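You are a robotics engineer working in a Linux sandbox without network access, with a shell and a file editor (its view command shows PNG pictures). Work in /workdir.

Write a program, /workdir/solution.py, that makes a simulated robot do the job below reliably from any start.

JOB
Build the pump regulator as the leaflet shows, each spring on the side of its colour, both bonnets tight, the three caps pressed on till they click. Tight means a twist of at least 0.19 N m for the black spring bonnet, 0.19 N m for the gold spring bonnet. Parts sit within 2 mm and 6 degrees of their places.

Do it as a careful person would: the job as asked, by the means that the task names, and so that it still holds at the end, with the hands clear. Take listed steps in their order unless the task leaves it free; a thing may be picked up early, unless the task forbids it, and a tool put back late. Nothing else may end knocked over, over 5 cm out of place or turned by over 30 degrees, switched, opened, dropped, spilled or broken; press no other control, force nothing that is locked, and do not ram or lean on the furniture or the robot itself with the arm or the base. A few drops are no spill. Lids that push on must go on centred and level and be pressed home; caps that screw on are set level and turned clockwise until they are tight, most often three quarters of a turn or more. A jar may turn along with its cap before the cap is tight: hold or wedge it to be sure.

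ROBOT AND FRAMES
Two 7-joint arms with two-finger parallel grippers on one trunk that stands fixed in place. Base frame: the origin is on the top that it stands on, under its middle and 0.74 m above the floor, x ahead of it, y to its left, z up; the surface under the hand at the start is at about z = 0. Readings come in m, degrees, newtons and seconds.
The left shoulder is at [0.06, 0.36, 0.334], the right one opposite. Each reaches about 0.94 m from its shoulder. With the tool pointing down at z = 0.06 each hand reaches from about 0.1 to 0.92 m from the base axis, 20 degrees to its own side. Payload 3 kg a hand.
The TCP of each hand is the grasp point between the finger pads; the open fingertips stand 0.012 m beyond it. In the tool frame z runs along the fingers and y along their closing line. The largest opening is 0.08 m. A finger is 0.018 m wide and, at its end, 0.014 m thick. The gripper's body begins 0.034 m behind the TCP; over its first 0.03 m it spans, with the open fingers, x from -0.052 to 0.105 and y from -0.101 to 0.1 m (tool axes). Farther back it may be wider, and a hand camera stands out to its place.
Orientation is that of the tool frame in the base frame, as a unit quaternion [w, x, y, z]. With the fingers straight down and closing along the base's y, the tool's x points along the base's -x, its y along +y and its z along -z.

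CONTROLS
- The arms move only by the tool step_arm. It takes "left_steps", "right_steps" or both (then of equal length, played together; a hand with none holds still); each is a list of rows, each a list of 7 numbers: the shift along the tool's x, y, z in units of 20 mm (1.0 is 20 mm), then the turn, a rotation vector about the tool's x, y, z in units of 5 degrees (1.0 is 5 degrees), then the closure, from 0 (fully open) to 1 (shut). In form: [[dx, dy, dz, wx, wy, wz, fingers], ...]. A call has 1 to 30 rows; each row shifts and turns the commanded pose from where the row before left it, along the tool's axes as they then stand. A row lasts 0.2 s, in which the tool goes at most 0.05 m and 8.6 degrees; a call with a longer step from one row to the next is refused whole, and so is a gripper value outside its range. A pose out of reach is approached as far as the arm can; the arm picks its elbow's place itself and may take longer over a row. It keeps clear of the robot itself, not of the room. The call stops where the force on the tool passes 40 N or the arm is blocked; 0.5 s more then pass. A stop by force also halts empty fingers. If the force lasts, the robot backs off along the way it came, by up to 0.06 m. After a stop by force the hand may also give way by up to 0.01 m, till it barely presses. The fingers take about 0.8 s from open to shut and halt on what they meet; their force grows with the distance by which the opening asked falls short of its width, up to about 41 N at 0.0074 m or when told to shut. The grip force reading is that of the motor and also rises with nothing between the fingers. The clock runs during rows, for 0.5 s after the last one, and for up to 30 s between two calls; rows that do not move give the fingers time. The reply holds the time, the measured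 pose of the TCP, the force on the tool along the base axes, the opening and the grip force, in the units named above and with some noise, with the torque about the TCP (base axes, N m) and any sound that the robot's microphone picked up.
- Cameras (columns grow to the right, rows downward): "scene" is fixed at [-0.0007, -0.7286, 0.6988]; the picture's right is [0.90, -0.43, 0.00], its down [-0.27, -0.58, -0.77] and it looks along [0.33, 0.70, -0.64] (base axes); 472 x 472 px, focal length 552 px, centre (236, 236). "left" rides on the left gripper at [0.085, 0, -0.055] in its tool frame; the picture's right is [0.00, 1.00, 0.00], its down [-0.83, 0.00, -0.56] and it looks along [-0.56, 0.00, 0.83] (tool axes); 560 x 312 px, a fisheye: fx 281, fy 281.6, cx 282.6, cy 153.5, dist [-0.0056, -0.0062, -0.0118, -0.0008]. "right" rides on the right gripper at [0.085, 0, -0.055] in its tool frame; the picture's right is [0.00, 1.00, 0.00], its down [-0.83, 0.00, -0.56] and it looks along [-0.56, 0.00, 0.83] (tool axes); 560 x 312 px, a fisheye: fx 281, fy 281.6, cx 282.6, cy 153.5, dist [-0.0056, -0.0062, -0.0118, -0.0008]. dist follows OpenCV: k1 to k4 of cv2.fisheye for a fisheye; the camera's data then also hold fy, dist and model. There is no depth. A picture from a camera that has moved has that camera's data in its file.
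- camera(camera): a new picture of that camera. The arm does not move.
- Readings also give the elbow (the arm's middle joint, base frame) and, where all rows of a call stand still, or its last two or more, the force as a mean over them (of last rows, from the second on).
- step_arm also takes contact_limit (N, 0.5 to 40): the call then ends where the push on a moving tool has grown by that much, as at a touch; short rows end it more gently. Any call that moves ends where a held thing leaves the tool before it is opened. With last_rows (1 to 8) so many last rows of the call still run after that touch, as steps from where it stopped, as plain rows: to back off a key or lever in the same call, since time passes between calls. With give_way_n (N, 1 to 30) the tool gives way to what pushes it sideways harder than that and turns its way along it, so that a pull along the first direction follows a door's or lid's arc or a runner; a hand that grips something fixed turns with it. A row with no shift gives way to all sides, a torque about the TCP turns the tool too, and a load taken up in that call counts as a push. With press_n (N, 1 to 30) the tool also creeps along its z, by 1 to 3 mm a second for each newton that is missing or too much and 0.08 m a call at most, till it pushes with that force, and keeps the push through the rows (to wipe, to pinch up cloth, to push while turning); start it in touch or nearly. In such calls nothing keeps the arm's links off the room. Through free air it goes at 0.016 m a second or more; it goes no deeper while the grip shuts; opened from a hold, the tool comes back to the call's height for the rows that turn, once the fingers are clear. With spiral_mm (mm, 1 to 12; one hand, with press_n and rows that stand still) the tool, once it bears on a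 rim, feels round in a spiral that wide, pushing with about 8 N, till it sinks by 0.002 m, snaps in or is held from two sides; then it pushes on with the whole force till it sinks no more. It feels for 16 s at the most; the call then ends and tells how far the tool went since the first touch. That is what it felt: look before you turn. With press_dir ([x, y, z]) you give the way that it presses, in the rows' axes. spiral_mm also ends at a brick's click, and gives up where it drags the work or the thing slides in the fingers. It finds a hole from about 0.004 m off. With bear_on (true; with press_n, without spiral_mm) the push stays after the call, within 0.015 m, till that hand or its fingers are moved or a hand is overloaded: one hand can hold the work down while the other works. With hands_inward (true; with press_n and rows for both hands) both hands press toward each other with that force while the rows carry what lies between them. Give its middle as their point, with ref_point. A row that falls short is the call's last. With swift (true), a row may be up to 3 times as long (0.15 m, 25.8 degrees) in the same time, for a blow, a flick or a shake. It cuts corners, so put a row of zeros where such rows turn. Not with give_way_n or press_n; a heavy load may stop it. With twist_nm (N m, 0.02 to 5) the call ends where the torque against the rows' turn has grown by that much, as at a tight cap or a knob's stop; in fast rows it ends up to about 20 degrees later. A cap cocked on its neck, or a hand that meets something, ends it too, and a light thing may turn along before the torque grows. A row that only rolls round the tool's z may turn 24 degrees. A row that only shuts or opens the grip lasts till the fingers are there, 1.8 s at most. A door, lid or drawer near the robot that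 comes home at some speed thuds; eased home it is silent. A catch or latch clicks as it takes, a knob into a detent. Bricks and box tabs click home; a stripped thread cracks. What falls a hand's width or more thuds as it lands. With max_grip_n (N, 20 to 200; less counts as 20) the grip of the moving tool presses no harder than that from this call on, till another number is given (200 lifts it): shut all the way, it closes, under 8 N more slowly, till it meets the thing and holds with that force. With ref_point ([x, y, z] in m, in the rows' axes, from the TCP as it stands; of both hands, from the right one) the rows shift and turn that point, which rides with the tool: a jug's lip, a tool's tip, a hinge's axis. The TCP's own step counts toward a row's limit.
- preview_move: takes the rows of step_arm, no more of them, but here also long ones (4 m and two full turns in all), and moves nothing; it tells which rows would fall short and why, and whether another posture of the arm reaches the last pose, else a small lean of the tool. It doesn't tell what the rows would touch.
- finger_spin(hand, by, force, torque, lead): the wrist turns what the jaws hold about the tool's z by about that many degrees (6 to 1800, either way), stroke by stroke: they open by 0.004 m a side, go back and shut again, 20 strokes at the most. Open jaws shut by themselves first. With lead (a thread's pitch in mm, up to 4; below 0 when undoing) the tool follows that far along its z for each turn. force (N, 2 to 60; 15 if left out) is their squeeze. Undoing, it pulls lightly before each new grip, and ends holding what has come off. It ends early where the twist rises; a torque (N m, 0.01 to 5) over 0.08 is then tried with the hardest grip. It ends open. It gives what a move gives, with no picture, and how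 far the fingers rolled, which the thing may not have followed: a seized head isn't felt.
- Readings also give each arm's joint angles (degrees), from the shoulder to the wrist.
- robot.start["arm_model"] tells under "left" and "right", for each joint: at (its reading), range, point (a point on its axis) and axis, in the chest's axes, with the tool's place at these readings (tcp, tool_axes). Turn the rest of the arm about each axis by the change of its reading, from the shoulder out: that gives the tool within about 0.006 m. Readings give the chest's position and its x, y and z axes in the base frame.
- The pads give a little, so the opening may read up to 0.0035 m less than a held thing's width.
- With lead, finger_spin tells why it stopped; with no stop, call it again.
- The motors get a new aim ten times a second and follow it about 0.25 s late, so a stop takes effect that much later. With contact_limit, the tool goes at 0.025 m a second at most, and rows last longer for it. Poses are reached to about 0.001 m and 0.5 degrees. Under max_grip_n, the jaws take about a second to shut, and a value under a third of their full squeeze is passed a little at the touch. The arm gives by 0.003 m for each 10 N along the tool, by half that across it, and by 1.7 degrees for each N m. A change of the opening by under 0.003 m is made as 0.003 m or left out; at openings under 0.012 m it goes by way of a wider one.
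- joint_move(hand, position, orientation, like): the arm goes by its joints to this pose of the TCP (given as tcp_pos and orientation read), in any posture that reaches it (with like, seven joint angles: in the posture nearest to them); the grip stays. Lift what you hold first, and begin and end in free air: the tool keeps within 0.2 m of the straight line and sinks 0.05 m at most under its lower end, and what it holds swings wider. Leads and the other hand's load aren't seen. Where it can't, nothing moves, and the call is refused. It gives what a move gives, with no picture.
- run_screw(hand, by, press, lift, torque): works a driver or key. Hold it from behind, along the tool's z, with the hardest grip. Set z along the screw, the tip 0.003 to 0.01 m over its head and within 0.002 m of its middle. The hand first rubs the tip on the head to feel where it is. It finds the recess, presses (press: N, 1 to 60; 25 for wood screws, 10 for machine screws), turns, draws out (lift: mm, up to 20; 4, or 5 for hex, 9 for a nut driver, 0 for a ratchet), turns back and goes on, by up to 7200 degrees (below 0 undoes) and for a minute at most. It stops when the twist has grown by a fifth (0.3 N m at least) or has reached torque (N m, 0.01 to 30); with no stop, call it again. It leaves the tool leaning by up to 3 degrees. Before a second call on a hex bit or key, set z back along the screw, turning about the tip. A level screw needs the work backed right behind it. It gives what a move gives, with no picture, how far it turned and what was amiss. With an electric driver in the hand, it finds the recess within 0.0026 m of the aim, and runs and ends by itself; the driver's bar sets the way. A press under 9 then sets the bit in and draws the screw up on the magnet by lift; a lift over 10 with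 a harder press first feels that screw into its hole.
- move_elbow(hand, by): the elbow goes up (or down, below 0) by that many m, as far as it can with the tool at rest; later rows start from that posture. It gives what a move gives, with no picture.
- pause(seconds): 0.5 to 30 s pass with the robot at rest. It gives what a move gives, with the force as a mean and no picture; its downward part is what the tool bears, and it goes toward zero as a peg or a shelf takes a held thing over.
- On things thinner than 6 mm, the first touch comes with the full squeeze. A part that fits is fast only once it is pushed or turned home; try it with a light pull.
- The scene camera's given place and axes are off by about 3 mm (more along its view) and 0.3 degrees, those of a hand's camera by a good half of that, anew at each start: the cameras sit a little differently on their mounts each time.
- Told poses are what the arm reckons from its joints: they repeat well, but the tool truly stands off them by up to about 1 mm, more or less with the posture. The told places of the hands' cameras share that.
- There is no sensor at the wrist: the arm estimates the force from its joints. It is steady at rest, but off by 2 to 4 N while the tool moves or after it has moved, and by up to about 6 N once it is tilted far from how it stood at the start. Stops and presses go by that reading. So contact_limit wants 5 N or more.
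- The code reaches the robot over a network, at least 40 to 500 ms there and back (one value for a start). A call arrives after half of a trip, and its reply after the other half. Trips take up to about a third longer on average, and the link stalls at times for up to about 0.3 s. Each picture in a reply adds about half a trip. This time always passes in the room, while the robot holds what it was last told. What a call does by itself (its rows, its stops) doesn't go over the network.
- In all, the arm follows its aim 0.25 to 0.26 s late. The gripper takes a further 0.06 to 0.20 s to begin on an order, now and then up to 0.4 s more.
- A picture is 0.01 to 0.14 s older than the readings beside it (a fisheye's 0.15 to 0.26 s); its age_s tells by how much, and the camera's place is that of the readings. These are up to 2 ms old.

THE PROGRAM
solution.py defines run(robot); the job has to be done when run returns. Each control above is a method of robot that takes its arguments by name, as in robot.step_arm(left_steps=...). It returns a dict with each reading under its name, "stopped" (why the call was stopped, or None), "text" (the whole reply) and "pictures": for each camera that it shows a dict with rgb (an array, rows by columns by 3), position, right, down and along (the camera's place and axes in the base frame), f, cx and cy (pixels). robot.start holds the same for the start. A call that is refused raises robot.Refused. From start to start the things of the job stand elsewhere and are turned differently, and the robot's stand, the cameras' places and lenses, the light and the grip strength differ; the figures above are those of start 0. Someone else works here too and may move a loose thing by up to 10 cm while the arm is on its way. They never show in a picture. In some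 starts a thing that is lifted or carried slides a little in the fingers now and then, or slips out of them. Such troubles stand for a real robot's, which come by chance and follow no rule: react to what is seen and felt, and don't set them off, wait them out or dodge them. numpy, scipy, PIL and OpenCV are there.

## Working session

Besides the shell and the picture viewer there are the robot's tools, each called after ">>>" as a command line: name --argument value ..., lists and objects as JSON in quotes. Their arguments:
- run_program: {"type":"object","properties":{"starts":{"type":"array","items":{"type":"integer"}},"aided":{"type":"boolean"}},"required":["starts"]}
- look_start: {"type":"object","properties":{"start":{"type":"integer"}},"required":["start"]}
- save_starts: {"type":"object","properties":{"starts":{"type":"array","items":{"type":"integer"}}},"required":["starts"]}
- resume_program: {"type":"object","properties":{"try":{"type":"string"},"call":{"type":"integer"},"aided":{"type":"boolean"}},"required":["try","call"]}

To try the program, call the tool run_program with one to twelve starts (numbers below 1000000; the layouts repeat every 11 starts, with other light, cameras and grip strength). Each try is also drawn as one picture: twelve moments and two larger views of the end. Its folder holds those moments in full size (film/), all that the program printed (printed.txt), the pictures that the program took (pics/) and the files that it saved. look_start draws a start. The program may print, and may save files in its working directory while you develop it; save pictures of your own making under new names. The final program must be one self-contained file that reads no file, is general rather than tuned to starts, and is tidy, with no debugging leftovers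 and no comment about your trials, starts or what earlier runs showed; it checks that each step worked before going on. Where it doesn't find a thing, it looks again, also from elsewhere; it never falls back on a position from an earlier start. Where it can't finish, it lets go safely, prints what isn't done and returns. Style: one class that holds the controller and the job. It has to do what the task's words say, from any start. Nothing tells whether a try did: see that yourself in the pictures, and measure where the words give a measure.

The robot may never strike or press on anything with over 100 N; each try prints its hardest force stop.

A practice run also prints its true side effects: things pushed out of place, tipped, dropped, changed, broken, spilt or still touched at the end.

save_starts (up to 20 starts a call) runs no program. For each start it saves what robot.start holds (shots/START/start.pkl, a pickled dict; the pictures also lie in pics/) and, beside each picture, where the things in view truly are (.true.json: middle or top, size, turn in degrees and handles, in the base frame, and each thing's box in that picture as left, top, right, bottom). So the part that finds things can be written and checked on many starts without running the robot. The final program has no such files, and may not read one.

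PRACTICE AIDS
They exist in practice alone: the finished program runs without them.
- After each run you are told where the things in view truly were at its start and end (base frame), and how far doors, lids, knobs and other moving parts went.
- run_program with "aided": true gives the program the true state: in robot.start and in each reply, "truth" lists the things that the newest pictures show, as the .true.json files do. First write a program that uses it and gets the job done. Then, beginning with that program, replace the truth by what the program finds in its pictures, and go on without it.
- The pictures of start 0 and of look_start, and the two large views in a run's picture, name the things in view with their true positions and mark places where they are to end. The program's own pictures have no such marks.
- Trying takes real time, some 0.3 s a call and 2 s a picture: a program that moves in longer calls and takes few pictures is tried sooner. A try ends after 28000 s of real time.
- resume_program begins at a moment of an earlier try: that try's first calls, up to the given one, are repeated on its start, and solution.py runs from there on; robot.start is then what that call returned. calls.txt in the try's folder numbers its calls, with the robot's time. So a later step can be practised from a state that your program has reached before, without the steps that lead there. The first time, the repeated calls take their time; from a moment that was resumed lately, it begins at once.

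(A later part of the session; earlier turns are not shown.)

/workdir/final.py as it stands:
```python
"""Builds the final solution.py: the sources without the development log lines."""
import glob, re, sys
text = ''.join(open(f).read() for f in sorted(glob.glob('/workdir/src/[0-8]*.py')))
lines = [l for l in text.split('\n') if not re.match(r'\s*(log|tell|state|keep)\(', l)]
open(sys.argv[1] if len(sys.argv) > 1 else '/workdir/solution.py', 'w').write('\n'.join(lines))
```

```bash
cd /workdir && sed -n 800,1270p /tmp/final_check.py
```

```text
        at, tool = self.pose(hand)
        axes = Rotation.from_matrix(np.array([picture[key] for key in ('right', 'down', 'along')]).T).as_matrix()
        view = dict(hand=hand, at=at, tool=tool, place=(picture['position'] - at) @ tool, axes=tool.T @ axes)
        fingers = [at + piece @ tool.T for piece in self.finger_pieces(self.opening(hand))]
        view['clear'] = (cv2.erode(framed, np.ones((7, 7), np.uint8)) > 0) & ~self.cover(view, fingers, 3)
        view['robot'] = self.cover(view, self.own_pieces() + self.link_pieces(hand), 5)
        if 'bench' not in camera:
            area = self.cover(view, [self.block(ORIGIN, (100, 440), (-500, 550), (0,))]) & view['clear']
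            camera['bench'] = np.median(rgb[area] / (rgb[area].mean(1, keepdims=True) + 1), 0).astype(np.float32)
        shares = self.colour_shares(rgb / camera['bench'])
        return dict(view, rgb=rgb, shares={name: (255 * share).astype(np.uint8) for name, share in shares.items()})

    @classmethod
    def colour_shares(cls, rgb):
        """For each colour and for the bare bench, how much of each pixel shows it."""
        red, green, blue = cv2.split(cv2.GaussianBlur(rgb, (0, 0), 0.8))
        tint = 3 * np.dstack([red - green, green - blue]) / (red + green + blue + 12)[..., None]
        nearest = (tint @ cls.unit(np.array([COLOURS[name] for name in FAINTEST], np.float32)).T).argmax(2)
        strength = cv2.magnitude(tint[..., 0], tint[..., 1])
        share = np.clip(strength / np.array(list(FAINTEST.values()), np.float32)[nearest] - 0.5, 0, 1)
        shares = {name: share * (nearest == k) for k, name in enumerate(FAINTEST)}
        shares['blue'] = shares['grey'] * np.clip((strength - 0.41) / 0.18, 0, 1)
        shares['grey'] = shares['grey'] - shares['blue']
        return {**shares, 'bench': 1 - share}

    @staticmethod
    def finger_pieces(opening):
        half = opening / MM / 2
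        sections = [[(9, half, half + 14, 12), (10, half - 1, half + 16, -10)],
                    [(10, half + 2, half + 16, -8), (11, half + 10, half + 34, -34)]]
        return [np.array([(x, sign * y, z) for width, inner, outer, z in section for x in (-width, width)
                          for y in (inner, outer)]) * MM for section in sections for sign in (1, -1)]

    def link_pieces(self, looking):
        """Convex pieces round the links of both arms and round the other hand."""
        ball = np.vstack([self.circle(UP * np.sin(rise), UP, np.cos(rise), 8) for rise in (-1.1, -0.4, 0.4, 1.1)])
        pieces = []
        for hand in SIDE:
            tcp, _, points, _ = self.forward(hand, np.radians([self.now[hand + '_joint angles']]))
            links = [(points[0, 1], points[0, 3], 0.085)]
            if hand != looking:
                links += [(points[0, 3], points[0, 5], 0.08), (points[0, 5], tcp[0], 0.12)]
            pieces += [np.vstack([start + radius * ball, end + radius * ball]) for start, end, radius in links]
        return pieces

    def seen_from(self, view, points):
        """Points in the frame of a view's camera, its mounting error taken out."""
        camera = self.cameras[view['hand']]
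        local = ((points - view['at']) @ view['tool'] - camera['offset']) @ camera['turn']
        return (local - view['place']) @ view['axes']

    @staticmethod
    def flatten(local):
        return VIEW_FOCUS * local[..., :2] / np.maximum(local[..., 2:], 0.005) + VIEW_SIZE / 2

    def project(self, view, points):
        return self.flatten(self.seen_from(view, points))

    def outline(self, view, piece):
        """The convex outline of a piece in a view, cut off just before the camera."""
        local = self.seen_from(view, piece)
        front, back = local[local[:, 2] > 0.01], local[local[:, 2] <= 0.01]
        if len(back):
            share = (front[:, None, 2:] - 0.01) / (front[:, None, 2:] - back[:, 2:])
            front = np.vstack([front, (front[:, None] + share * (back - front[:, None])).reshape(-1, 3)])
        return cv2.convexHull(self.flatten(front).astype(np.float32))[:, 0] if len(front) > 2 else None

    def cover(self, view, pieces, margin=0):
        """The pixels that some pieces cover."""
        mask = np.zeros(VIEW_SIZE[::-1], np.uint8)
        for outline in (self.outline(view, piece) for piece in pieces):
            if outline is not None:
                cv2.fillPoly(mask, [np.round(outline).astype(np.int32)], 1)
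        return cv2.dilate(mask, cv2.getStructuringElement(cv2.MORPH_ELLIPSE, (2 * margin + 1,) * 2)) > 0

    @staticmethod
    def sample(image, pixels):
        pixels = pixels.astype(np.float32)
        return cv2.remap(image, pixels[..., 0], pixels[..., 1], cv2.INTER_LINEAR).astype(np.float32)

    # ---------------------------------------------------------------- fitting edges

    def rim_points(self, view, pieces, spacing=3.0):
        """Points along the joint outline of convex pieces, and its outward normals in the view."""
        outlines, points, normals = [self.outline(view, piece) for piece in pieces], [], []
        for piece, own in zip(pieces, outlines):
            if self.seen_from(view, piece)[:, 2].min() < 0.015:
                continue
            flat = self.project(view, piece).astype(np.float32)
            order = cv2.convexHull(flat, returnPoints=False)[:, 0]
            order = np.append(order, order[0])
            sides = np.diff(flat[order], axis=0)
            along = np.append(0, np.cumsum(np.linalg.norm(sides, axis=1)))
            stations = np.arange(spacing / 2, along[-1], max(spacing, along[-1] / 120))
            side = np.searchsorted(along, stations) - 1
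            spots = np.stack([np.interp(stations, along, values) for values in piece[order].T], 1)
            outward = self.unit(sides[side, ::-1] * [1, -1])
            beyond = self.project(view, spots) + 1.5 * outward
            bare = [all(other is own or other is None or cv2.pointPolygonTest(other, tuple(pixel), False) < 0
                        for other in outlines) for pixel in beyond]
            points.append(spots[bare])
            normals.append(outward[bare])
        return np.vstack([np.zeros((0, 3))] + points), np.vstack([np.zeros((0, 2))] + normals)

    def edge_response(self, view, pixels, normals, colour, offsets):
        """How much each offset along the normals looks like the edge of a thing of that colour."""
        line = pixels[:, None] + offsets[:, None] * normals[:, None]
        along = np.array([-1.5, 0, 1.5])[:, None, None, None] * (normals[:, ::-1] * [1, -1])[:, None]
        inner, outer = (sum(self.sample(view['rgb'], line + shift + step * normals[:, None]) for shift in along)
                        / self.cameras[view['hand']]['bench'] for step in (-1, 1))
        change = (inner - outer) / (inner.mean((1, 2), keepdims=True) + 40)
        bright = change.mean(2)
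        if colour in ('light', 'dark'):
            response = np.maximum(bright if colour == 'light' else -bright, 0)
        else:
            tint = -np.diff(change, axis=2)
            toward = tint @ self.unit(np.array(COLOURS[colour]))
            inside = self.sample(view['shares'][colour], line - 2 * normals[:, None]) / 255
            outside = self.sample(view['shares']['bench'], line + 3 * normals[:, None]).max(1, keepdims=True) / 255
            response = 2 * np.maximum(toward, 0) + (0.7 - 0.55 * outside) * np.abs(bright) * (colour == 'grey')
            response *= 0.2 + 0.8 * inside
        return response / (response.max(1, keepdims=True) + 0.06)

    def align(self, views, shapes, moves, hidden=()):
        """Fits shapes (pieces, colour) to the edges in views.

        moves(view) lists the widest motion that is tried in each direction, as a shift and a turn about the origin.
        Returns how much of each motion it took, and how much of the outline was found."""
        offsets, slopes, responses = np.arange(-24, 24.1, 0.25), [], []
        for view in views:
            usable = (view['clear'] & ~self.cover(view, hidden, 2)).astype(np.float32)
            motion = np.array(moves(view))
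            for pieces, colour in shapes:
                points, normals = self.rim_points(view, pieces)
                pixels = self.project(view, points)
                seen = self.sample(usable, pixels[None])[0] > 0.5 if len(points) else []
                if np.any(seen):
                    points, normals, pixels = points[seen], normals[seen], pixels[seen]
                    nudged = points + 0.01 * (motion[:, None, :3] + np.cross(motion[:, None, 3:], points))
                    slope = 100 * ((self.project(view, nudged) - pixels) * normals).sum(2)
                    slopes.append(np.vstack([slope, np.full(len(points), 0.8)]))
                    near = np.abs(offsets) < np.linalg.norm(slope, axis=0).max() + 3
                    responses.append(np.zeros((len(points), len(offsets)), np.float32))
                    responses[-1][:, near] = self.edge_response(view, pixels, normals, colour, offsets[near])
        if sum(len(response) for response in responses) < 12:
            return np.zeros(len(motion)), 0.0
        amounts, found = self.best_fit(np.hstack(slopes), np.vstack(responses), offsets)
        return amounts[:-1], found

    @staticmethod
    def best_fit(slopes, responses, offsets):
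        """The amounts of motion that carry most outline points onto edges: a wide search, then least squares."""
        def score(tries, blur):
            index = np.clip(np.round((tries @ slopes - offsets[0]) * 4).astype(int), 0, len(offsets) - 1)
            return cv2.GaussianBlur(responses, (0, 1), blur)[np.arange(len(responses)), index].mean(-1)

        dice, best = np.random.default_rng(0), np.zeros(len(slopes))
        for width, blur in ((1.0, 5.0), (0.5, 3.0), (0.25, 2.0), (0.12, 1.0)):
            tries = np.clip(best + width * dice.uniform(-1, 1, (800, len(best))), -1, 1)
            tries[0] = best
            best = tries[np.argmax(score(tries, blur) - 0.01 * (tries ** 2).sum(1))]
        for window in np.linspace(1.5, 0.9, 14):
            pull = responses ** 3 * np.exp(-0.5 * ((offsets - (best @ slopes)[:, None]) / window) ** 2)
            trust = pull.sum(1) + 1e-9
            weighted = slopes * trust / trust.max()
            best = np.linalg.solve(weighted @ slopes.T + 0.15 * np.eye(len(best)), weighted @ (pull @ offsets / trust))
        return best, float(score(best, 0.5))

    @staticmethod
    def shifts(size, *directions):
        return [np.append(size * np.asarray(direction), (0, 0, 0)) for direction in directions]

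    @staticmethod
    def turns(degrees, pivot, *axes):
        return [np.radians(degrees) * np.append(np.cross(pivot, axis), axis) for axis in axes]

    def fit(self, views, shapes, pivot, moves, hidden=()):
        """Aligns shapes that move as one; returns the pivot's shift, the turn and how much outline was found."""
        amounts, found = self.align(views, shapes, lambda view: moves, hidden)
        shift, spin = np.split(amounts @ moves, 2)
        return shift + np.cross(spin, pivot), Rotation.from_rotvec(spin).as_matrix(), found

    # ---------------------------------------------------------------- finding the fixtures

    @staticmethod
    def grid(xs, ys, cell):
        x, y = np.meshgrid(np.arange(*xs, cell), np.arange(*ys, cell), indexing='ij')
        return np.dstack([x, y, np.zeros_like(x)])

    def plan(self, views, images, points):
        """The mean of what the views' images show at a grid of points; near views count more."""
        total, weights = 0.0, 0.4
        for view, image in zip(views, images):
            local = self.seen_from(view, points)
            pixels = self.flatten(local)
            weight = np.minimum(0.35 / np.linalg.norm(local, axis=-1), 1.3) ** 2
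            weight *= self.sample((image != 0).astype(np.float32), pixels)
            total, weights = total + weight * self.sample(image, pixels), weights + weight
        return total / weights

    def evidence(self, view, colour, hidden=()):
        """An image that is 1 where a colour shows, -1 on the bare bench and 0 where neither can be told."""
        shares = view['shares']
        shown = shares[colour] * ~(view['robot'] | self.cover(view, hidden, 2))
        return (shown.astype(np.float32) - shares['bench']) * view['clear'] / 255

    def find_block(self, views, colour, height, x, y, area, yaws, hidden=()):
        """The place where a level rectangle (its spans in mm) of a colour stands out best from the bench."""
        points = self.grid(*area, 0.004)
        plan = self.plan(views, [self.evidence(view, colour, hidden) for view in views], points + height * UP)
        size = (int(np.hypot(np.abs(x).max(), np.abs(y).max()) / 4) + 5) * 0.004
        pattern, best = self.grid((-size, size + MM), (-size, size + MM), 0.004) / MM, (0.0, None)
        for yaw in yaws:
            a, b = pattern @ self.heading(yaw), pattern @ self.heading(yaw + 90)
            outside = np.max([x[0] - a, a - x[1], y[0] - b, b - y[1]], 0)
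            kernel = np.clip(-outside / 2, -1, 1) * (outside < 14)
            scores = cv2.filter2D(plan, -1, kernel / np.abs(kernel).sum(), borderType=cv2.BORDER_CONSTANT)
            if scores.max() > best[0]:
                best = scores.max(), dict(centre=points.reshape(-1, 3)[scores.argmax()], yaw=float(yaw))
        return best[1] if best[0] > 0.25 else None

    def fit_place(self, views, place, shapes, reach, turn, hidden=()):
        """Moves a place on the bench till the shapes that stand there meet the views' edges."""
        for share in (1.0, 0.4):
            moves = self.shifts(reach * share, (1, 0, 0), (0, 1, 0)) + self.turns(turn * share, place['centre'], UP)
            shift, spin, _ = self.fit(views, shapes(place), place['centre'], moves, hidden)
            place.update(centre=place['centre'] + shift, yaw=place['yaw'] + self.bearing(spin[:, 0]))

    def slab(self, place, length, width, corner, heights):
        """A block with rounded upright edges, all in mm."""
        return np.vstack([self.circle(centre, UP, corner * MM, 12) for centre in self.block(
            place, (corner - length / 2, length / 2 - corner), (corner - width / 2, width / 2 - corner), heights)])

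    def body_shapes(self, body):
        return [([self.slab(body, 88, 220, 3, (0, 10))], 'blue'), ([self.slab(body, 56, 156, 8, (68,))], 'grey')]

    def carrier_shapes(self, carrier):
        return [([self.slab(carrier, 150, 40, 4, (0, 18))], 'grey')]

    def leaflet_piece(self, leaflet):
        return np.vstack([self.block(leaflet, (0, 193), (-210, 210), (0,)),
                          self.block(leaflet, (186, 193), (-210, 210), (265,))])

    def find_body(self, views):
        """Finds the regulator's body; which is its red side is told later, from close by."""
        self.body = self.find_block(views, 'blue', 0.01, (-44, 44), (-110, 110), ((0.1, 0.6), (-0.5, 0.5)),
                                    range(-90, 90, 3))
        if self.body:
            self.fit_place(views, self.body, self.body_shapes, 0.007, 3)

    def find_fixtures(self, views):
        """Finds the leaflet and the two carriers."""
        self.carriers = []
        self.leaflet = self.find_block(views, 'grey', 0.0, (0, 200), (-210, 210), ((0.3, 0.8), (-0.55, 0.65)),
                                       range(-30, 31, 2), self.fixed_pieces())
        if self.leaflet:
            self.fit_place(views, self.leaflet, lambda place: [([self.leaflet_piece(place)], 'grey')], 0.012, 2)
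        for _ in range(2):
            carrier = self.find_block(views, 'grey', 0.016, (-75, 75), (-20, 20), ((0.0, 0.62), (-0.56, 0.62)),
                                      range(-180, 0, 4), self.scenery())
            if carrier:
                self.fit_place(views, carrier, self.carrier_shapes, 0.006, 4, self.scenery())
                self.carriers.append(carrier)

    def bore_shapes(self, narrow):
        """The sharp edges on top of the empty body, with the narrow bore on a given side."""
        discs = [(0, 68, 6.7, 'dark'), (narrow, 77, 6.3, 'dark'), (-narrow, 77, 7.8, 'dark'),
                 (1, 78, 12.8, 'light'), (-1, 78, 12.8, 'light')]
        return [([self.circle(self.port(side) + z * MM * UP, UP, radius * MM, 48)], shade)
                for side, z, radius, shade in discs] + self.body_shapes(self.body)[1:]

    def calibrate(self, hand, views):
        """Fits the body and the mounting error of a hand's camera to views; the narrow bore marks the red side."""
        def moves(view):
            return (self.shifts(size, (1, 0, 0), (0, 1, 0)) + self.turns(turn, self.body['centre'], UP)
                    + self.shifts(-size, *view['tool'].T) + self.turns(-turn, view['at'], *view['tool'].T))

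        camera = self.cameras[hand]
        for size, turn in ((0.005, 0.3), (0.003, 0.6), (0.0015, 0.4), (0.001, 0.4)):
            fits = {narrow: self.align(views, self.bore_shapes(narrow), moves) for narrow in (1, -1)}
            narrow = max(fits, key=lambda narrow: fits[narrow][1])
            amounts, found = fits[narrow]
            self.body = dict(centre=self.body['centre'] + size * np.append(amounts[:2], 0),
                             yaw=self.body['yaw'] + turn * amounts[2] + 90 * (1 - narrow))
            camera.update(offset=camera['offset'] + size * amounts[3:6],
                          turn=Rotation.from_rotvec(np.radians(turn) * amounts[6:]).as_matrix() @ camera['turn'])
        if found > 0.55:
            camera['body'] = self.body

    def find_bench(self, views):
        """Marks the cells of the height map that lie on the bench top."""
        points = self.grid(*BENCH, 0.004)
        images = [(view['shares']['bench'] / np.float32(127) - 1) * view['clear'] for view in views]
        plan = self.plan(views, images, points)
        bare = cv2.morphologyEx((plan > 0.2).astype(np.uint8), cv2.MORPH_OPEN, np.ones((5, 5), np.uint8))
        _, labels, sizes, _ = cv2.connectedComponentsWithStats(bare)
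        top = points[labels == 1 + sizes[1:, cv2.CC_STAT_AREA].argmax()]
        self.bench = cv2.erode(self.height_map([top + UP]), np.ones((7, 7), np.uint8)) > 0

    def scenery(self):
        """Convex pieces of the body, the carriers and the leaflet."""
        return self.fixed_pieces() + ([self.leaflet_piece(self.leaflet)] if self.leaflet else [])

    # ---------------------------------------------------------------- finding the parts

    def posed(self, kind, spot, slope, heading=0.0):
        """A part that rests with its middle over a spot, its axis rising at a slope toward a heading."""
        axis = self.heading(heading) * np.cos(np.radians(slope)) + UP * np.sin(np.radians(slope))
        thing = dict(kind=kind, foot=spot - axis * self.length(kind) / 2, axis=axis)
        thing['foot'][2] += spot[2] - np.vstack(self.hulls(thing))[:, 2].min()
        return thing

    def match(self, thing, views, images, reach):
        """Slides a part over the bench to where its outline holds the most evidence, and notes how well it fits."""
        steps = self.grid((-reach, reach + 1e-6), (-reach, reach + 1e-6), max(0.5 * MM, reach / 14))
        pieces, sums, area = self.hulls(thing, 16), np.zeros((*steps.shape[:2], 2)), 1.0
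        for view, image in zip(views, images):
            local = self.seen_from(view, self.middle(thing) + steps)
            pixels = self.flatten(local)
            centre = pixels[len(steps) // 2, len(steps) // 2]
            if local[..., 2].min() < 0.04 or np.any(np.abs(centre - VIEW_SIZE / 2) > VIEW_SIZE / 2 + 20):
                continue
            flat = [cv2.convexHull(self.project(view, piece).astype(np.float32))[:, 0] for piece in pieces]
            corner, far = np.floor(np.vstack(flat).min(0)) - 1, np.ceil(np.vstack(flat).max(0)) + 2
            mask = np.zeros((3 * (far - corner)).astype(int)[::-1], np.float32)
            for outline in flat:
                cv2.fillConvexPoly(mask, np.round(3 * (outline - corner) + 1).astype(np.int32), 1)
            mask = cv2.resize(mask, None, fx=1 / 3, fy=1 / 3, interpolation=cv2.INTER_AREA)
            span = np.ceil(np.abs(pixels - centre).max((0, 1))) + 1
            patch = self.sample(image, self.grid(*np.stack([corner - span, far + span], 1), 1).transpose(1, 0, 2))
            held, told = (cv2.matchTemplate(layer, mask, cv2.TM_CCORR) for layer in (patch, np.abs(patch)))
            held = (held + cv2.dilate(held, np.ones((3, 3), np.uint8))) / 2
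            sums += self.sample(np.dstack([held, told]), pixels - centre + span)
            area += mask.sum()
        best = np.unravel_index(sums[..., 0].argmax(), steps.shape[:2])
        score, told = sums[best]
        return dict(thing, foot=thing['foot'] + steps[best], score=score - 0.08 * (area - told),
                    fit=score / (told + 20), seen=told / area)

    def poses_near(self, kind, spot, views, images):
        """The best place near a spot for each of the ways in which a part can rest."""
        def best(slope, headings, place, reach):
            things = [self.posed(kind, place * [1, 1, 0] + spot * UP, slope, heading) for heading in headings]
            return max((self.match(thing, views, images, reach) for thing in things), key=lambda thing: thing['score'])

        plain, length = len(PARTS[kind].rings) == 1, self.length(kind)
        poses = [best(slope, [0], spot, 0.012) for slope in ([90] if plain or length > 0.03 else [90, -90])]
        for slope in PARTS[kind].lies:
            rough = best(slope, range(0, 180 if plain else 360, 20), spot, 0.008 + length / 3)
            for flip in [0] if plain else [0, 180]:
                headings = self.bearing(rough['axis']) + flip + np.array([-8, 0, 8])
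                thing = best(slope, headings, self.middle(rough), 0.008)
                poses.append(best(slope, self.bearing(thing['axis']) + np.array([-4, 0, 4]), self.middle(thing), 0.004))
        return poses

    def colour_evidence(self, views, colour, known):
        """Evidence for a colour in each view, without what the scenery and the known parts account for."""
        hidden = [piece for thing in known for piece in self.hulls(thing)]
        if colour == 'grey':
            hidden += self.scenery()
        else:
            hidden += [self.leaflet_piece(self.leaflet)] if self.leaflet else []
            hidden += [self.block(self.body, (-28, 28), (-78, 78), (36, 60))] * (colour in ('red', 'green'))
        return [self.evidence(view, colour, hidden) for view in views]

    def refine(self, thing, views, reach=0.003, hidden=()):
        """A part moved over the bench, and turned if it lies, till its outline meets the edges in the views."""
        middle, colour = self.middle(thing), PARTS[thing['kind']].colour
        moves = self.shifts(reach, (1, 0, 0), (0, 1, 0))
        if self.stance(thing) == 'lying':
            moves += self.turns(6, middle, UP)
        shift, spin, found = self.fit(views, [(self.hulls(thing, 48), colour)], middle, moves, hidden)
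        foot = middle + shift + spin @ (thing['foot'] - middle)
        return dict(thing, foot=foot, axis=spin @ thing['axis'], edges=found)

    def likeliest(self, thing, views, images):
        """A short part as it is known; or one of its colour, resting in any way, that clearly fits the views better."""
        kinds = [kind for kind, part in PARTS.items()
                 if part.colour == PARTS[thing['kind']].colour and self.length(kind) < 0.04]
        if thing['kind'] not in kinds:
            return thing
        spot = self.middle(thing) * [1, 1, 0] + np.vstack(self.hulls(thing))[:, 2].min() * UP
        rivals = [self.refine(self.refine(rival, views), views, 0.001)
                  for kind in kinds for rival in self.poses_near(kind, spot, views, images)]
        return max([thing] + rivals,
                   key=lambda pose: pose['edges'] + 0.1 * (pose is thing) + 0.08 * (pose['kind'] == thing['kind']))

    def hollow_on_top(self, cap, views):
        """Above 0 where the views show that a tamper cap's dark, open end is the one taken for its top."""
        radius, votes = PARTS[cap['kind']].rings[0][2] * MM, 0.0
        for sign, centre in ((1, cap['foot'] + cap['axis'] * self.length(cap['kind'])), (-1, cap['foot'])):
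            spots = np.stack([self.circle(centre, cap['axis'], share * radius) for share in (0.25, 0.82)])
            for view in views:
                sight = view['at'] + view['tool'] @ view['place'] - centre
                facing = sign * cap['axis'] @ self.unit(sight)
                pixels = self.project(view, spots)
                if facing > 0.3 and self.sample(view['clear'].astype(np.uint8), pixels).all():
                    middle, rim = np.median(self.sample(view['rgb'], pixels).max(2), 1)
                    votes += sign * facing * np.clip(0.75 - middle / (rim + 1), -0.25, 0.25) / np.linalg.norm(sight)
        return votes

    def right_way_up(self, thing, views):
        """A part as it is, or turned end for end if the views show it so."""
        kind, lying = thing['kind'], self.stance(thing) == 'lying'
        span = 2 * self.balance(kind) if lying else self.length(kind)
        turned = dict(thing, foot=thing['foot'] + thing['axis'] * span, axis=-thing['axis'])
        if 'tamper' in kind:
            return turned if self.hollow_on_top(thing, views) > 0 else thing
        if len(PARTS[kind].rings) > 1 and lying == (self.length(kind) > 0.03):
            for reach in (0.005, 0.001) if lying else (0.003,):
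                turned = self.refine(turned, views, reach)
            return turned if turned['edges'] > thing['edges'] + 0.06 else thing
        return thing

    def spools_in_carriers(self, views, kinds, area):
        """The spools that stand in the carriers' holes."""
        holes = [hole for carrier in self.carriers for hole in self.block(carrier, (-50, 0, 50), (0,), (6,))
                 if all(low < value < high for value, (low, high) in zip(hole, area))]
        found = []
        for kind in ('pressure spool', 'flow spool'):
            taken = [thing['foot'] for thing in self.things + found]
            tries = [self.refine(dict(kind=kind, foot=hole, axis=UP, sunk=12), views, 0.0015) for hole in holes
                     if kind in kinds and all(np.linalg.norm(hole - foot) > 0.01 for foot in taken)]
            best = max(tries, key=lambda thing: thing['edges'], default=None)
            if best and best['edges'] > 0.42:
                found.append(best)
        return found

    @staticmethod
    def count_like(thing, things):
        """How many of some parts are of a part's kind and rest just like it."""
        return sum(other['kind'] == thing['kind'] and other['axis'] @ thing['axis'] > 0.95
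                   and np.linalg.norm(other['foot'] - thing['foot']) < 0.004 for other in things)

    def detect(self, views, kinds, area=BENCH):
        """Looks in an area for more parts of the listed kinds; returns them, and the spots where one may be."""
        points = self.grid(*area, MAP_CELL)
        points[..., 2] = self.at_points(self.height_map(self.fixed_pieces()), points)
        free = self.at_points(self.bench & (self.own < 0.04), points)
        found = self.spools_in_carriers(views, kinds, area)
        wanted, unclear = list(kinds), []
        for thing in found:
            wanted.remove(thing['kind'])
        for colour in ('yellow', 'red', 'green', 'brass', 'grey'):
            fresh, misses = free.copy(), 0
            while misses < 4 and any(PARTS[kind].colour == colour for kind in wanted):
                images = self.colour_evidence(views, colour, self.things + found)
                plan = cv2.GaussianBlur(self.plan(views, images, points + 0.008 * UP), (0, 0), 2.0) * fresh
                if plan.max() < 0.2:
                    break
                spot = points.reshape(-1, 3)[plan.argmax()]
                tries = [thing for kind in PARTS if PARTS[kind].colour == colour
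                         for thing in self.poses_near(kind, spot, views, images)]
                most = max(thing['score'] for thing in tries)
                near = sorted(views, key=lambda view: np.linalg.norm(self.seen_from(view, spot)))[:12]
                tries = [self.refine(thing, near) for thing in tries if thing['score'] >= most - 0.25 * abs(most)]
                thing = max(tries, key=lambda thing: thing['score'] / abs(most) + 1.5 * thing['edges']
                            + 0.1 * (thing['kind'] in wanted) + 0.07 * thing['axis'][2]
                            - 0.3 * self.count_like(thing, self.misjudged))
                if thing['kind'] in wanted and thing['fit'] > 0.6 and thing['seen'] > 0.25:
                    wanted.remove(thing['kind'])
                    found.append(self.right_way_up(thing, near))
                else:
                    misses += 1
                    unclear += [spot] * bool(thing['fit'] > 0.4 and thing['seen'] > 0.25)
                    fresh &= np.linalg.norm((points - spot)[..., :2], axis=2) > 0.015
        return found, unclear

    # ---------------------------------------------------------------- keeping track of the parts

    def loose(self):
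```

```bash
cd /workdir && sed -n 1270,1560p /tmp/final_check.py
```

```text
    def loose(self):
        return [thing for thing in self.things if 'step' not in thing]

    def steps_left(self):
        return [step for step in STEPS if all(thing.get('step') != step for thing in self.things)]

    def missing(self):
        """The kinds of the parts whose place is not known."""
        kinds = [step.kind for step in STEPS]
        for thing in self.things + [self.held] * bool(self.held):
            kinds.remove(thing['kind'])
        return kinds

    def others(self, thing):
        return [other for other in self.things if other is not thing]

    def doubt(self, thing):
        """Forgets where a part is, and has it looked for there."""
        self.things = self.others(thing)
        self.doubts.append(self.middle(thing))

    def fitted(self, step):
        """A step's part in its final place."""
        top = 78 if 'spool' in step.kind else 68
        return dict(kind=step.kind, foot=self.port(step.side) + step.rest * MM * UP, axis=UP,
                    sunk=max(0, top - step.rest), step=step)

    def started(self, step):
        """A cap or bonnet that stands in its port and has yet to be made fast."""
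        thing = self.fitted(step)
        del thing['step']
        return dict(thing, foot=thing['foot'] + STANDOFF[step.fitting] * MM * UP)

    def clear_arms(self):
        for hand in sorted(SIDE, key=lambda hand: -abs(self.pose(hand)[0][1])):
            places = self.pose(hand)[0] * [1, 1, 0], np.array(READY[:3]) * [1, SIDE[hand], 0]
            self.play(hand, self.rows(hand, [(place + READY[2] * UP, self.frame(0.0)) for place in places], 0.045))
            self.swing(hand, *PARKED)

    def views_from(self, hand, stations):
        """Takes a picture at each station (x, y, z, yaw) that the hand gets to."""
        self.use(hand)
        self.closure[hand] = 0.0
        views = []
        for *place, yaw in stations:
            if self.reachable(hand, self.route(hand, np.array(place), self.frame(yaw))):
                self.travel(hand, np.array(place), self.frame(yaw))
                views.append(self.look(hand))
        return views

    def survey(self, shift=0.0):
        """Looks over the whole bench with both hands, and finds the fixtures and all loose parts anew."""
        views = {hand: self.views_from(hand, [(x - shift, side * (y + shift), z, side * (yaw - 400 * shift))
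                                              for x, y, z, yaw in SURVEY]) for hand, side in SIDE.items()}
        if not self.body:
            self.find_body(sum(views.values(), []))
        if not self.body:
            return
        for hand in reversed(SIDE):
            if 'body' not in self.cameras[hand] and not self.things:
                close = self.views_from(hand, [(*self.port(side)[:2], z, SIDE[hand] * yaw)
                                               for side, z, yaw in CLOSE_UPS])
                self.calibrate(hand, views[hand][2::3] + close)
                views[hand] += close
        views = sum(views.values(), [])
        self.things = [thing for thing in self.things if 'step' in thing]
        self.find_fixtures(views)
        self.find_bench(views)
        found, self.doubts = self.detect(views, self.missing())
        self.things += found

    def look_round(self, spot):
        """Looks at a spot from three sides, and finds anew the parts that are in doubt there."""
        views, low = [], max(0.14, self.at_points(self.swollen(self.relief(), 0.03), spot) + 0.02)
        for middle in (0, 120, 240):
            options = [(abs(turn) / 15 - tilt / 10 + 60 * rise, spot * [1, 1, 0] + (low + rise) * UP
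                        - short * self.heading(middle + turn), (middle + turn, tilt, 0), 0.08)
                       for turn in (0, 20, -20, 40, -40) for tilt in (0, -15) for rise in (0, 0.03, 0.07)
                       for short in (0.03, 0.08)]
            found = self.choose(options, self.relief(), self.either_hand(), 0.0)
            if found:
                hand, point, axes, _ = found
                self.closure[hand] = 0.0
                self.travel(hand, point, axes)
                views.append(self.look(hand))
        if views:
            self.review(views)
            self.look_in_port(views, spot)
            self.things += self.detect(views, self.missing(), [(c - 0.2, c + 0.2) for c in spot[:2]])[0]

    def look_in_port(self, views, spot):
        """Takes note of the next part if it stands in its port; caps and bonnets then still have to be made fast."""
        step = self.steps_left()[0]
        thing = self.started(step) if step.fitting in STANDOFF else self.fitted(step)
        near = np.linalg.norm((spot - thing['foot'])[:2]) < 0.05
        if near and step.kind in self.missing() and self.shows(thing, views):
            self.things.append(thing)

    def review(self, views):
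        """Checks the loose parts and the carriers against fresh views, and doubts those that are gone."""
        for thing in self.loose():
            away = min(np.linalg.norm(self.seen_from(view, self.middle(thing))) for view in views)
            if away < 0.4 and not thing.get('sunk'):
                seen = self.match(thing, views, self.evidence_for(thing, views), 0.006)
                if seen['seen'] > 0.4 and seen['fit'] < (0.35 if away < 0.25 else -0.2):
                    self.doubt(thing)
        for carrier in self.carriers:
            top = [self.block(carrier, (-70, 70), (-15, 15), (18,))]
            shown = np.concatenate([view['shares']['bench'][self.cover(view, top) & view['clear']] for view in views])
            if len(shown) > 500 and shown.mean() > 0.3 * 255:
                self.stale = True

    def evidence_for(self, thing, views):
        return self.colour_evidence(views, PARTS[thing['kind']].colour, self.others(thing))

    def search(self, step):
        """The loose parts for a step; looks again, first near by and then all over, where something is amiss."""
        for attempt in range(4):
            if attempt:
                self.doubts, self.stale = [], False
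                self.survey(0.02 * attempt)
            while self.doubts and not self.stale:
                spot = self.doubts.pop()
                if self.missing():
                    self.look_round(spot)
            if step not in self.steps_left():
                raise self.Upset('the part is in its place already')
            found = [thing for thing in self.loose() if thing['kind'] == step.kind]
            if found and not self.stale:
                return found
        raise self.Failed(f'the {step.kind} is not to be found')

    # ---------------------------------------------------------------- taking and setting down

    def reach(self, hand, point, axes, hover):
        """Travels to some way over a pose, and arrives with the elbow up."""
        above = point + hover * self.way_out(point, axes)
        arrived = self.travel(hand, above, axes)
        if arrived and self.cramped(hand, 60):
            self.retire(hand)
            arrived = self.travel(hand, above, axes)
        if not arrived:
            self.blocked.append((hand, point, self.angles(axes), 8))
            self.retire(hand)
            raise self.Upset('the hand did not get there')
        if self.elbow_aside(hand) > 25:
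            self.note(self.robot.move_elbow(hand=hand, by=0.1))

    def close_in(self, hand, point, axes, height, step, limit):
        """Feels its way to some height over a pose; tells whether it met anything; backs out if the arm falls short."""
        way = self.way_out(point, axes)
        self.move(hand, point + height * way, axes, step, contact_limit=limit)
        if not self.now['stopped'] and np.linalg.norm(self.pose(hand)[0] - point - height * way) > 0.004:
            self.blocked.append((hand, point, self.angles(axes), 12))
            self.move(hand, point + 0.06 * way, axes, 0.01)
            raise self.Upset('the arm falls short')
        return bool(self.now['stopped'])

    def confirm(self, thing, views):
        """Trims the place of a part by close views; raises Upset if it is not as it was known."""
        newest = views[-1]
        if self.hidden(thing, newest['at'], newest['tool']):
            newest['clear'] &= ~self.cover(newest, self.fixed_pieces() + self.own_pieces(), 2)
        self.review([newest])
        if self.doubts or self.stale:
            raise self.Upset('something has been moved')
        if max(self.in_view(view, thing) for view in views) < 0.4:
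            return
        images = self.evidence_for(thing, views)
        seen = thing if thing.get('sunk') else self.match(thing, views, images, 0.006)
        seen = self.refine(self.refine(seen if seen.get('seen', 1) > 0.5 else thing, views), views, 0.001)
        seen = self.likeliest(seen, views, images)
        plain = seen['edges'] > 0.33 and seen.get('fit', 1) > 0.6
        if plain and seen['kind'] != thing['kind']:
            self.misjudged.append(thing)
            self.doubt(thing)
            raise self.Upset('it is another part')
        if plain:
            seen = self.right_way_up(seen, views)
            thing.update(foot=seen['foot'], axis=seen['axis'])
        elif not self.count_like(thing, self.doubted):
            self.doubted.append(thing)
            self.doubt(thing)
            raise self.Upset('the part is not as it seemed')

    def in_view(self, view, thing):
        """How much of a part a view can show."""
        shown = view['clear'][self.cover(view, self.hulls(thing))]
        return shown.sum() / (len(shown) + 1)

    def view_from_above(self, hand, opening):
        """A view of what lies under the fingers, from a little farther ahead if the hand has room there."""
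        at, tool = self.pose(hand)
        ahead = at - 0.04 * tool[:, 0] * [1, 1, 0]
        room = self.swollen(np.maximum(self.relief(), self.own), 0.006)
        if -tool[2, 2] < 0.97 or self.depth_in(room, ahead + self.hand_points(opening) @ tool.T) > 0:
            return self.look(hand)
        self.move(hand, ahead, tool)
        view = self.look(hand)
        self.move(hand, at, tool)
        return view

    def pick(self, thing, grasp):
        """Takes a loose part by a chosen grasp and lifts it."""
        hand, point, axes, opening = grasp
        self.closure[hand] = 1 - opening / 0.08
        way, views = self.way_out(point, axes), []
        self.reach(hand, point, axes, 0.06)
        for height in (0.028, 0.0):
            views.append(self.look(hand) if views else self.view_from_above(hand, opening))
            middle, axis = self.middle(thing), thing['axis']
            self.confirm(thing, views)
            turn = self.wrap(self.bearing(thing['axis']) - self.bearing(axis)) * (self.stance(thing) == 'lying')
            if np.linalg.norm(self.middle(thing) - middle) > 0.003 or abs(turn) > 4 or thing['axis'] @ axis < 0.99:
                thing['trims'] = thing.get('trims', 0) + 1
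                if thing['trims'] > 2:
                    self.doubt(thing)
                raise self.Upset('the part lies a little otherwise')
            spin = Rotation.from_euler('z', turn, degrees=True).as_matrix()
            point, axes = self.middle(thing) + spin @ (point - middle), spin @ axes
            if self.close_in(hand, point, axes, height, 0.01 if height else 0.005, 8):
                self.blocked.append((hand, point, self.angles(axes), 25))
                self.back_off(hand, thing, point + 0.06 * way)
            if height:
                self.settle(hand, point + height * way, axes)
        self.set_jaws(hand, 0.0)
        if not self.as_wide_as(hand, thing):
            self.set_jaws(hand, opening)
            self.back_off(hand, thing, point + 0.06 * way)
        self.take_in(hand, thing)
        self.lift(hand, point + 0.06 * way)

    def as_wide_as(self, hand, thing):
        """Tells whether the shut fingers stand as far apart as they should on a part."""
        part, tool = PARTS[thing['kind']], self.pose(hand)[1]
        least = min(part.rings[-1][1], *(2 * ring[2] for ring in part.rings))
        most = np.ptp(np.vstack(self.hulls(thing)) @ tool[:, 1]) / MM
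        if self.stance(thing) == 'upright' and tool[2, 2] < -0.87:
            least = most = part.width
        return least - 3.7 < self.opening(hand) / MM < most + 1.2

    def back_off(self, hand, thing, place):
        """Gives up a grasp and has the part looked for again."""
        self.lift(hand, place)
        self.misjudged.append(thing)
        self.doubt(thing)
        raise self.Upset('the grasp missed')

    def take_in(self, hand, thing):
        """Notes how a part that still rests in its place sits between the shut fingers."""
        at, tool = self.pose(hand)
        middle, axis = (self.middle(thing) - at) @ tool, thing['axis'] @ tool
        if abs(axis[1]) < 0.7 and abs(tool[2, 1]) < 0.05:
            middle, axis = middle * [1, 0, 1], self.unit(axis * [1, 0, 1])
        self.things = self.others(thing)
        self.held = dict(kind=thing['kind'], foot=middle - axis * self.length(thing['kind']) / 2, axis=axis,
                         width=self.opening(hand))

    def carried(self, at, tool):
        """The held part in the base frame, with the tool at a pose."""
        return dict(kind=self.held['kind'], foot=at + tool @ self.held['foot'], axis=tool @ self.held['axis'])

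    def released(self, at, tool):
        """The held part as it comes to rest on the bench when it is let go at a pose."""
        thing = self.carried(at, tool)
        slope = min([90, -90, *PARTS[thing['kind']].lies], key=lambda slope: abs(slope - self.slope(thing['axis'][2])))
        spot = thing['foot'] if slope == 90 else self.middle(thing)
        return self.posed(thing['kind'], spot * [1, 1, 0], slope, self.bearing(thing['axis']))

    def sits_fast(self, hand, view):
        """Notes by how much the held part has slid down in the fingers; tells whether they still hold it as before."""
        at, tool = self.pose(hand)
        thing = self.carried(at, tool)
        drop, _, found = self.fit([view], [(self.hulls(thing, 48), PARTS[thing['kind']].colour)], at,
                                  self.shifts(0.008, UP) + self.shifts(0.0006, tool[:, 1]))
        if drop[2] < -0.0015 and found > 0.4:
            self.held['foot'] = self.held['foot'] + drop[2] * tool[2]
        return abs(self.opening(hand) - self.held['width']) < 0.002 and found > 0.2

    def set_down(self, hand):
        """Puts the held part where it is easy to take again, upright if the hand allows it."""
        heights = self.relief()
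        maps = [self.swollen(heights, margin) for margin in MARGINS]
        found = self.choose(self.resting_options(hand), heights, {hand: 0}, 0.035,
                            lambda *pose: self.handy(self.released(*pose), maps))
        found = found or self.choose(self.resting_options(hand), heights, {hand: 0}, 0.035)
        if not found:
            raise self.Failed(f'there is no room to set the {self.held["kind"]} down')
        _, point, axes, opening = found
        self.reach(hand, point, axes, 0.035)
        self.close_in(hand, point, axes, 0.01, 0.005, 6)
```

```bash
cd /workdir && sed -n 1560,1830p /tmp/final_check.py
```

```text
        self.close_in(hand, point, axes, 0.01, 0.005, 6)
        for _ in range(3):
            before = self.pose(hand)[0][2]
            self.close_in(hand, point, axes, -0.006, 0.0015, 5)
            if not point[2] + 0.003 < self.pose(hand)[0][2] < before - 0.002:
                break
        self.let_go(hand, opening, self.released(*self.pose(hand)), 0.06)

    def let_go(self, hand, opening, thing, rise):
        self.held = None
        self.things.append(thing)
        self.set_jaws(hand, opening)
        self.lift(hand, self.work_free(hand) + rise * UP)

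    def work_free(self, hand):
        """Begins to raise the opened hand, and rocks it where a pad clings to the part; returns where it stood."""
        at, tool = self.pose(hand)
        for rock in (0, 8, -8, 12, -12, 16, -16, 20, -20):
            if 'force' not in str(self.move(hand, at + 0.008 * UP, tool, 0.004, contact_limit=10)):
                break
            for turn in (Rotation.from_euler('y', rock, degrees=True).as_matrix(), np.eye(3)):
                self.play(hand, self.rows(hand, [(at, tool @ turn)], 0.004, 2.0), contact_limit=15)
        return at

    def grasp_for(self, step):
        """The part for a step that is easiest to take, and the grasp; or else a neighbour that is in the way."""
        def ways(thing):
            handover = 9 * (self.stance(thing) == 'upright')
            hands = {hand: cost + handover * (hand not in able) for hand, cost in self.either_hand().items()}
            return self.grasp_options(thing), self.relief(thing), hands

        def ease(thing):
            return next(self.rank(*ways(thing)), (np.inf,))[0]

        def apart(thing):
            return np.linalg.norm(self.middle(thing) - self.middle(things[0]))

        things, able = self.search(step), self.hands_for(step)
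        neighbours = [thing for thing in sorted(self.loose(), key=apart)[1:4] if apart(thing) < 0.13]
        for thing in (sorted(things, key=ease) if len(things) > 1 else things) + neighbours:
            grasp = self.choose(*ways(thing))
            if grasp:
                return thing, grasp
        self.misjudged.append(things[0])
        self.doubt(things[0])
        raise self.Upset('the part is out of reach')

    def fetch(self, step):
        """Gets a step's part into a hand that can fit it, top up and along the fingers; returns that hand."""
        thing, grasp = self.grasp_for(step)
        self.pick(thing, grasp)
        hand, lean = grasp[0], 90 - self.slope(-self.held['axis'][2])
        straight = lean < (3 if step.fitting == 'screwed' else 11.5)
        stands_out = self.held['foot'][2] > (PARTS[step.kind].grip - 3) * MM
        if not (thing['kind'] == step.kind and straight and stands_out and hand in self.hands_for(step)):
            raise self.Upset('the part has to be set down first')
        return hand

    # ---------------------------------------------------------------- fitting the parts

    def shows(self, thing, views, hidden=()):
        """Tells whether views show a part's colour and outline where it is meant to stand."""
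        colour, pieces = PARTS[thing['kind']].colour, self.hulls(thing, 48)
        if not pieces:
            mouth = [self.circle(thing['foot'] * [1, 1, 0] + 0.068 * UP, UP, 0.0065)]
            return max(self.share(view, colour, mouth) for view in views) > 0.15
        if 'spool' in thing['kind']:
            return self.bore_light(thing['foot'] * [1, 1, 0] + 0.078 * UP, views) > 0.55
        _, _, found = self.fit(views, [(pieces, colour)], thing['foot'],
                               self.shifts(0.002, UP) + self.shifts(0.001, (1, 0, 0), (0, 1, 0)), hidden)
        return found > 0.36 and max(self.share(view, colour, pieces, hidden) for view in views) > 0.45

    def bore_light(self, mouth, views):
        """How bright a bore's mouth is beside its boss: dark when it is empty, bright with a spool in it."""
        rings, ratios = np.stack([self.circle(mouth, UP, radius * MM) for radius in (4.5, 10.3)]), []
        for view in views:
            pixels = self.project(view, rings)
            if self.sample(view['clear'].astype(np.uint8), pixels).mean() > 0.7:
                bore, boss = np.median(self.sample(view['rgb'], pixels).max(2), 1)
                ratios.append(bore / (boss + 1))
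        return np.median(ratios or [0.0])

    def share(self, view, colour, pieces, hidden=()):
        """How much of what a view shows of some pieces has a colour."""
        shown = view['shares'][colour][self.cover(view, pieces) & view['clear'] & ~self.cover(view, hidden, 2)]
        return shown.sum() / 255 / (len(shown) + 1)

    def present(self, hand, step):
        """Holds the part upright over its port; returns the tool's pose at which the foot meets the rim."""
        tilt, rim = TILTS[self.slopes_held().argmax()], self.port(step.side) + step.rim * MM * UP
        options = [(abs(yaw) / 5, rim + 0.003 * UP - self.frame(yaw, tilt) @ self.held['foot'], (yaw, tilt, 0),
                    self.opening(hand) + 0.012) for yaw in range(-180, 180, 20)]
        found = self.choose(options, self.relief(), {hand: 0}, 0.02)
        if not found:
            self.unfit.append((hand, step))
            raise self.Upset('this hand cannot bring the part to its port')
        _, point, axes, _ = found
        self.reach(hand, point, axes, 0.025)
        view = self.look(hand)
        if not self.sits_fast(hand, view):
            raise self.Upset('the part has slid in the fingers')
        stack = [thing for thing in self.things if 'step' in thing and thing['step'].side == step.side]
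        if stack and stack[-1]['step'].fitting == 'laid':
            if not self.shows(stack[-1], [view], self.hulls(self.carried(*self.pose(hand)))):
                self.doubt(stack[-1])
                raise self.Upset('the part below has been knocked off')
        return rim - axes @ self.held['foot'], axes

    def lower(self, hand, step, entry, axes):
        """Lowers the held part past its rim, feeling for the opening; tells whether it has gone in."""
        firm = step.fitting in ('sunk', 'snapped') or step.kind == 'spring seat'
        inside = entry[2] - (step.rim - step.inside) * MM
        for x, y in WIDE_AIMS if firm else FINE_AIMS:
            place = entry + axes @ [x, y, 0] * MM * [1, 1, 0]
            self.move(hand, place + 0.004 * UP, axes, 0.005)
            self.settle(hand, place + 0.004 * UP, axes)
            self.move(hand, place - (step.rim - step.low) * MM * UP, axes, 0.002, contact_limit=5)
            if firm and self.pose(hand)[0][2] > inside:
                push = 4 if 'spool' in step.kind else 6
                self.play(hand, self.still(hand, 2), press_n=push, spiral_mm=3, press_dir=(-axes[2]).tolist())
            if self.pose(hand)[0][2] < inside and (step.fitting != 'snapped' or self.press_home(hand, step)):
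                return True
            self.move(hand, self.pose(hand)[0] * [1, 1, 0] + (entry[2] + 0.004) * UP, axes, 0.005)
        return False

    def press(self, hand, pushes):
        """Presses straight down, harder and harder, till a click is heard, and then eases off."""
        down = (-self.pose(hand)[1][2]).tolist()
        for push in pushes:
            if not self.clicked:
                self.play(hand, self.still(hand, 8), press_n=push, press_dir=down)
        self.play(hand, self.still(hand, 6), press_n=3, press_dir=down)
        return self.clicked

    def press_home(self, hand, step):
        """Presses a cap till it clicks; if it sits on its seat but the pads slide on it, with the shut fingertips."""
        cap, (at, tool) = self.started(step), self.pose(hand)
        seated = np.linalg.norm(self.carried(at, tool)['foot'] - cap['foot']) < 0.003
        if self.press(hand, GRIP_PUSHES) or not seated:
            return self.clicked
        top, axes = cap['foot'] + (self.length(step.kind) + self.tip_reach(0)) * UP, self.frame(self.angles(tool)[0])
        self.let_go(hand, self.opening(hand) + 0.014, cap, 0.035)
        self.set_jaws(hand, 0.0)
        self.move(hand, top + 0.008 * UP, axes, 0.005)
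        self.move(hand, top - 0.005 * UP, axes, 0.002, contact_limit=5)
        self.press(hand, TIP_PUSHES)
        self.lift(hand, top + 0.01 * UP)
        if not self.clicked:
            raise self.Upset('the cap has not clicked')
        self.things = self.others(cap)
        return True

    def stands_twist(self, hand):
        """Tells whether the bonnet between the fingers stands against being turned on."""
        self.set_jaws(hand, 0.0)
        stop = self.play(hand, [[0, 0, 0, 0, 0, 0.2, 1.0]] * 15, twist_nm=TWIST)
        return 'torque' in str(stop)

    def screw_down(self, hand, step):
        """Runs the bonnet between the fingers down; tells whether it got tight."""
        self.held = None
        for _ in range(5):
            self.note(self.robot.finger_spin(hand=hand, by=720, force=30, torque=TWIST, lead=PITCH))
            self.turned += self.now['fingers rolled']
            stop, astray = self.now['stopped'], np.linalg.norm((self.pose(hand)[0] - self.port(step.side))[:2])
            if astray > 0.005 or stop and 'twist' not in stop:
                return False
            if stop and self.turned > LEAST_TURN and self.stands_twist(hand):
                return True
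        if self.turned < 90:
            self.turned = 0.0
        return False

    def grip_again(self, step):
        """Brings a hand back round a bonnet that has been started on its thread; returns that hand."""
        thing, part = self.search(step)[0], PARTS[step.kind]
        point = self.port(step.side) + (step.rest + 3 + part.grip) * MM * UP
        options = [(abs(yaw) / 5, point, (yaw, 0, 0), (part.width + 16) * MM) for yaw in range(-180, 180, 20)]
        self.retire(self.active)
        found = self.choose(options, self.relief(thing), dict.fromkeys(self.hands_for(step), 0), 0.045)
        if not found:
            raise self.Failed(f'the {step.kind} is out of reach')
        hand, _, axes, opening = found
        self.closure[hand] = 1 - opening / 0.08
        self.reach(hand, point, axes, 0.045)
        for height in (0.035, 0.0):
            if self.close_in(hand, point, axes, height, 0.005, 8):
                self.lift(hand, point + 0.045 * UP)
                raise self.Upset('the fingers do not get round the bonnet')
            self.settle(hand, point + height * UP, axes)
        self.things = self.others(thing)
        return hand

    def insert(self, hand, step):
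        """Brings the held part into its port."""
        entry, axes = self.present(hand, step)
        self.clicked = False
        if not self.lower(hand, step, entry, axes):
            raise self.Upset('the part did not go in')

    def finish(self, hand, step):
        """Tightens a part if it is a bonnet, lets go of it and checks that it is in place."""
        thing, opening = self.fitted(step), (PARTS[step.kind].width + 13) * MM
        if step.fitting == 'screwed' and not self.screw_down(hand, step):
            self.let_go(hand, opening, self.started(step), 0.035)
            raise self.Upset('the bonnet is not tight yet')
        self.turned = 0.0
        self.let_go(hand, opening, thing, 0.035)
        if step.fitting not in STANDOFF:
            if not self.hulls(thing):
                yaw = self.angles(self.pose(hand)[1])[0]
                self.move(hand, self.port(step.side) + 0.125 * UP + 0.06 * self.heading(yaw), self.frame(yaw))
            if not self.shows(thing, [self.look(hand)]):
                self.doubt(thing)
                raise self.Upset('the part is not in its place')

    def work(self):
        """Takes the steps in their order, and begins a step again when it is upset."""
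        tries, reason = dict.fromkeys(STEPS, 0), None
        while self.steps_left():
            step = self.steps_left()[0]
            tries[step] += 1
            if tries[step] > 24:
                raise self.Failed(f'the {step.kind} could not be fitted: {reason}')
            try:
                if self.held:
                    self.set_down(self.active)
                if self.turned:
                    hand = self.grip_again(step)
                else:
                    hand = self.fetch(step)
                    self.insert(hand, step)
                self.finish(hand, step)
            except self.Upset as upset:
                reason = str(upset)

    def inspect(self):
        """Looks at the finished regulator, and names the caps and bonnets that do not show in their places."""
        views = self.views_from(self.active, [(*self.port(0)[:2], 0.2, 0)])
        for step in STEPS:
            if views and step.fitting in STANDOFF and not self.shows(self.fitted(step), views):
                print(f'The {step.kind} was fitted, but does not show in its place.')

    def run(self):
        """Does the job; where it cannot, it says what is left and lets go safely."""
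        try:
            self.clear_arms()
            self.survey()
            self.work()
            self.inspect()
        except (self.Failed, self.robot.Refused) as reason:
            print(f'Not done ({reason}): ' + ', '.join(step.kind for step in self.steps_left()))
        self.withdraw()

    def withdraw(self):
        """Sets down what is still held and takes the hand clear."""
        for _ in range(3):
            try:
                if self.held:
                    self.set_down(self.active)
                if self.active:
                    self.retire(self.active, PARKED)
                return
            except (self.Failed, self.Upset, self.robot.Refused) as reason:
                print(f'The hand is not clear yet: {reason}')


def run(robot):
    Assembler(robot).run()
```

```bash
cd /workdir && python3 final.py && python3 -m py_compile solution.py && echo compiled && awk 'length>120{print FILENAME": "FNR}' solution.py; grep -nE '\b(log|tell|state|keep)\(' solution.py; grep -nE 'truth|open\(|start [0-9]|trial|earlier' solution.py; python3 - <<'E'
import re,ast
s=open('/workdir/solution.py').read()
t=ast.parse(s)
names=[n.name for n in ast.walk(t) if isinstance(n,ast.FunctionDef)]
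for n in names:
    if len(re.findall(r'\b'+n+r'\b',s))<2: print('unused func',n)
for n in t.body:
    if isinstance(n,ast.Assign):
        for x in ast.walk(n.targets[0]):
            if isinstance(x,ast.Name) and len(re.findall(r'\b'+x.id+r'\b',s))<2: print('unused const',x.id)
import collections
print([k for k,v in collections.Counter(names).items() if v>1])
E
python3 -m pyflakes solution.py 2>&1 | head; md5sum solution.py; cat dev/ends.py; ls runs | tail -5
```

```text
compiled
unused func __init__
['run']
python3.13: No module named pyflakes
ed7aef1f6707ed6f56a35ea334507ecb  solution.py
import sys, glob, cv2, numpy as np, os
ims = []
for run in sorted(glob.glob(f'/workdir/runs/{sys.argv[1]}_start*'), key=lambda r: int(r.split('start')[1])):
    last = sorted(glob.glob(run + '/pics/*.png'), key=lambda p: int(os.path.basename(p).split('_')[0]))[-1]
    im = cv2.imread(last)[:, 80:480].copy()
    cv2.putText(im, run.split('start')[1] + ' ' + os.path.basename(last), (5, 300), 0, 0.6, (0, 0, 255), 2)
    ims.append(im)
    print(os.path.basename(run), repr(open(run + '/printed.txt').read()))
while len(ims) % 4: ims.append(np.zeros_like(ims[0]))
cv2.imwrite('/tmp/a.png', np.vstack([np.hstack(ims[k:k + 4]) for k in range(0, len(ims), 4)]))
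055_start157
055_start158
055_start159
055_start160
056_start159
```

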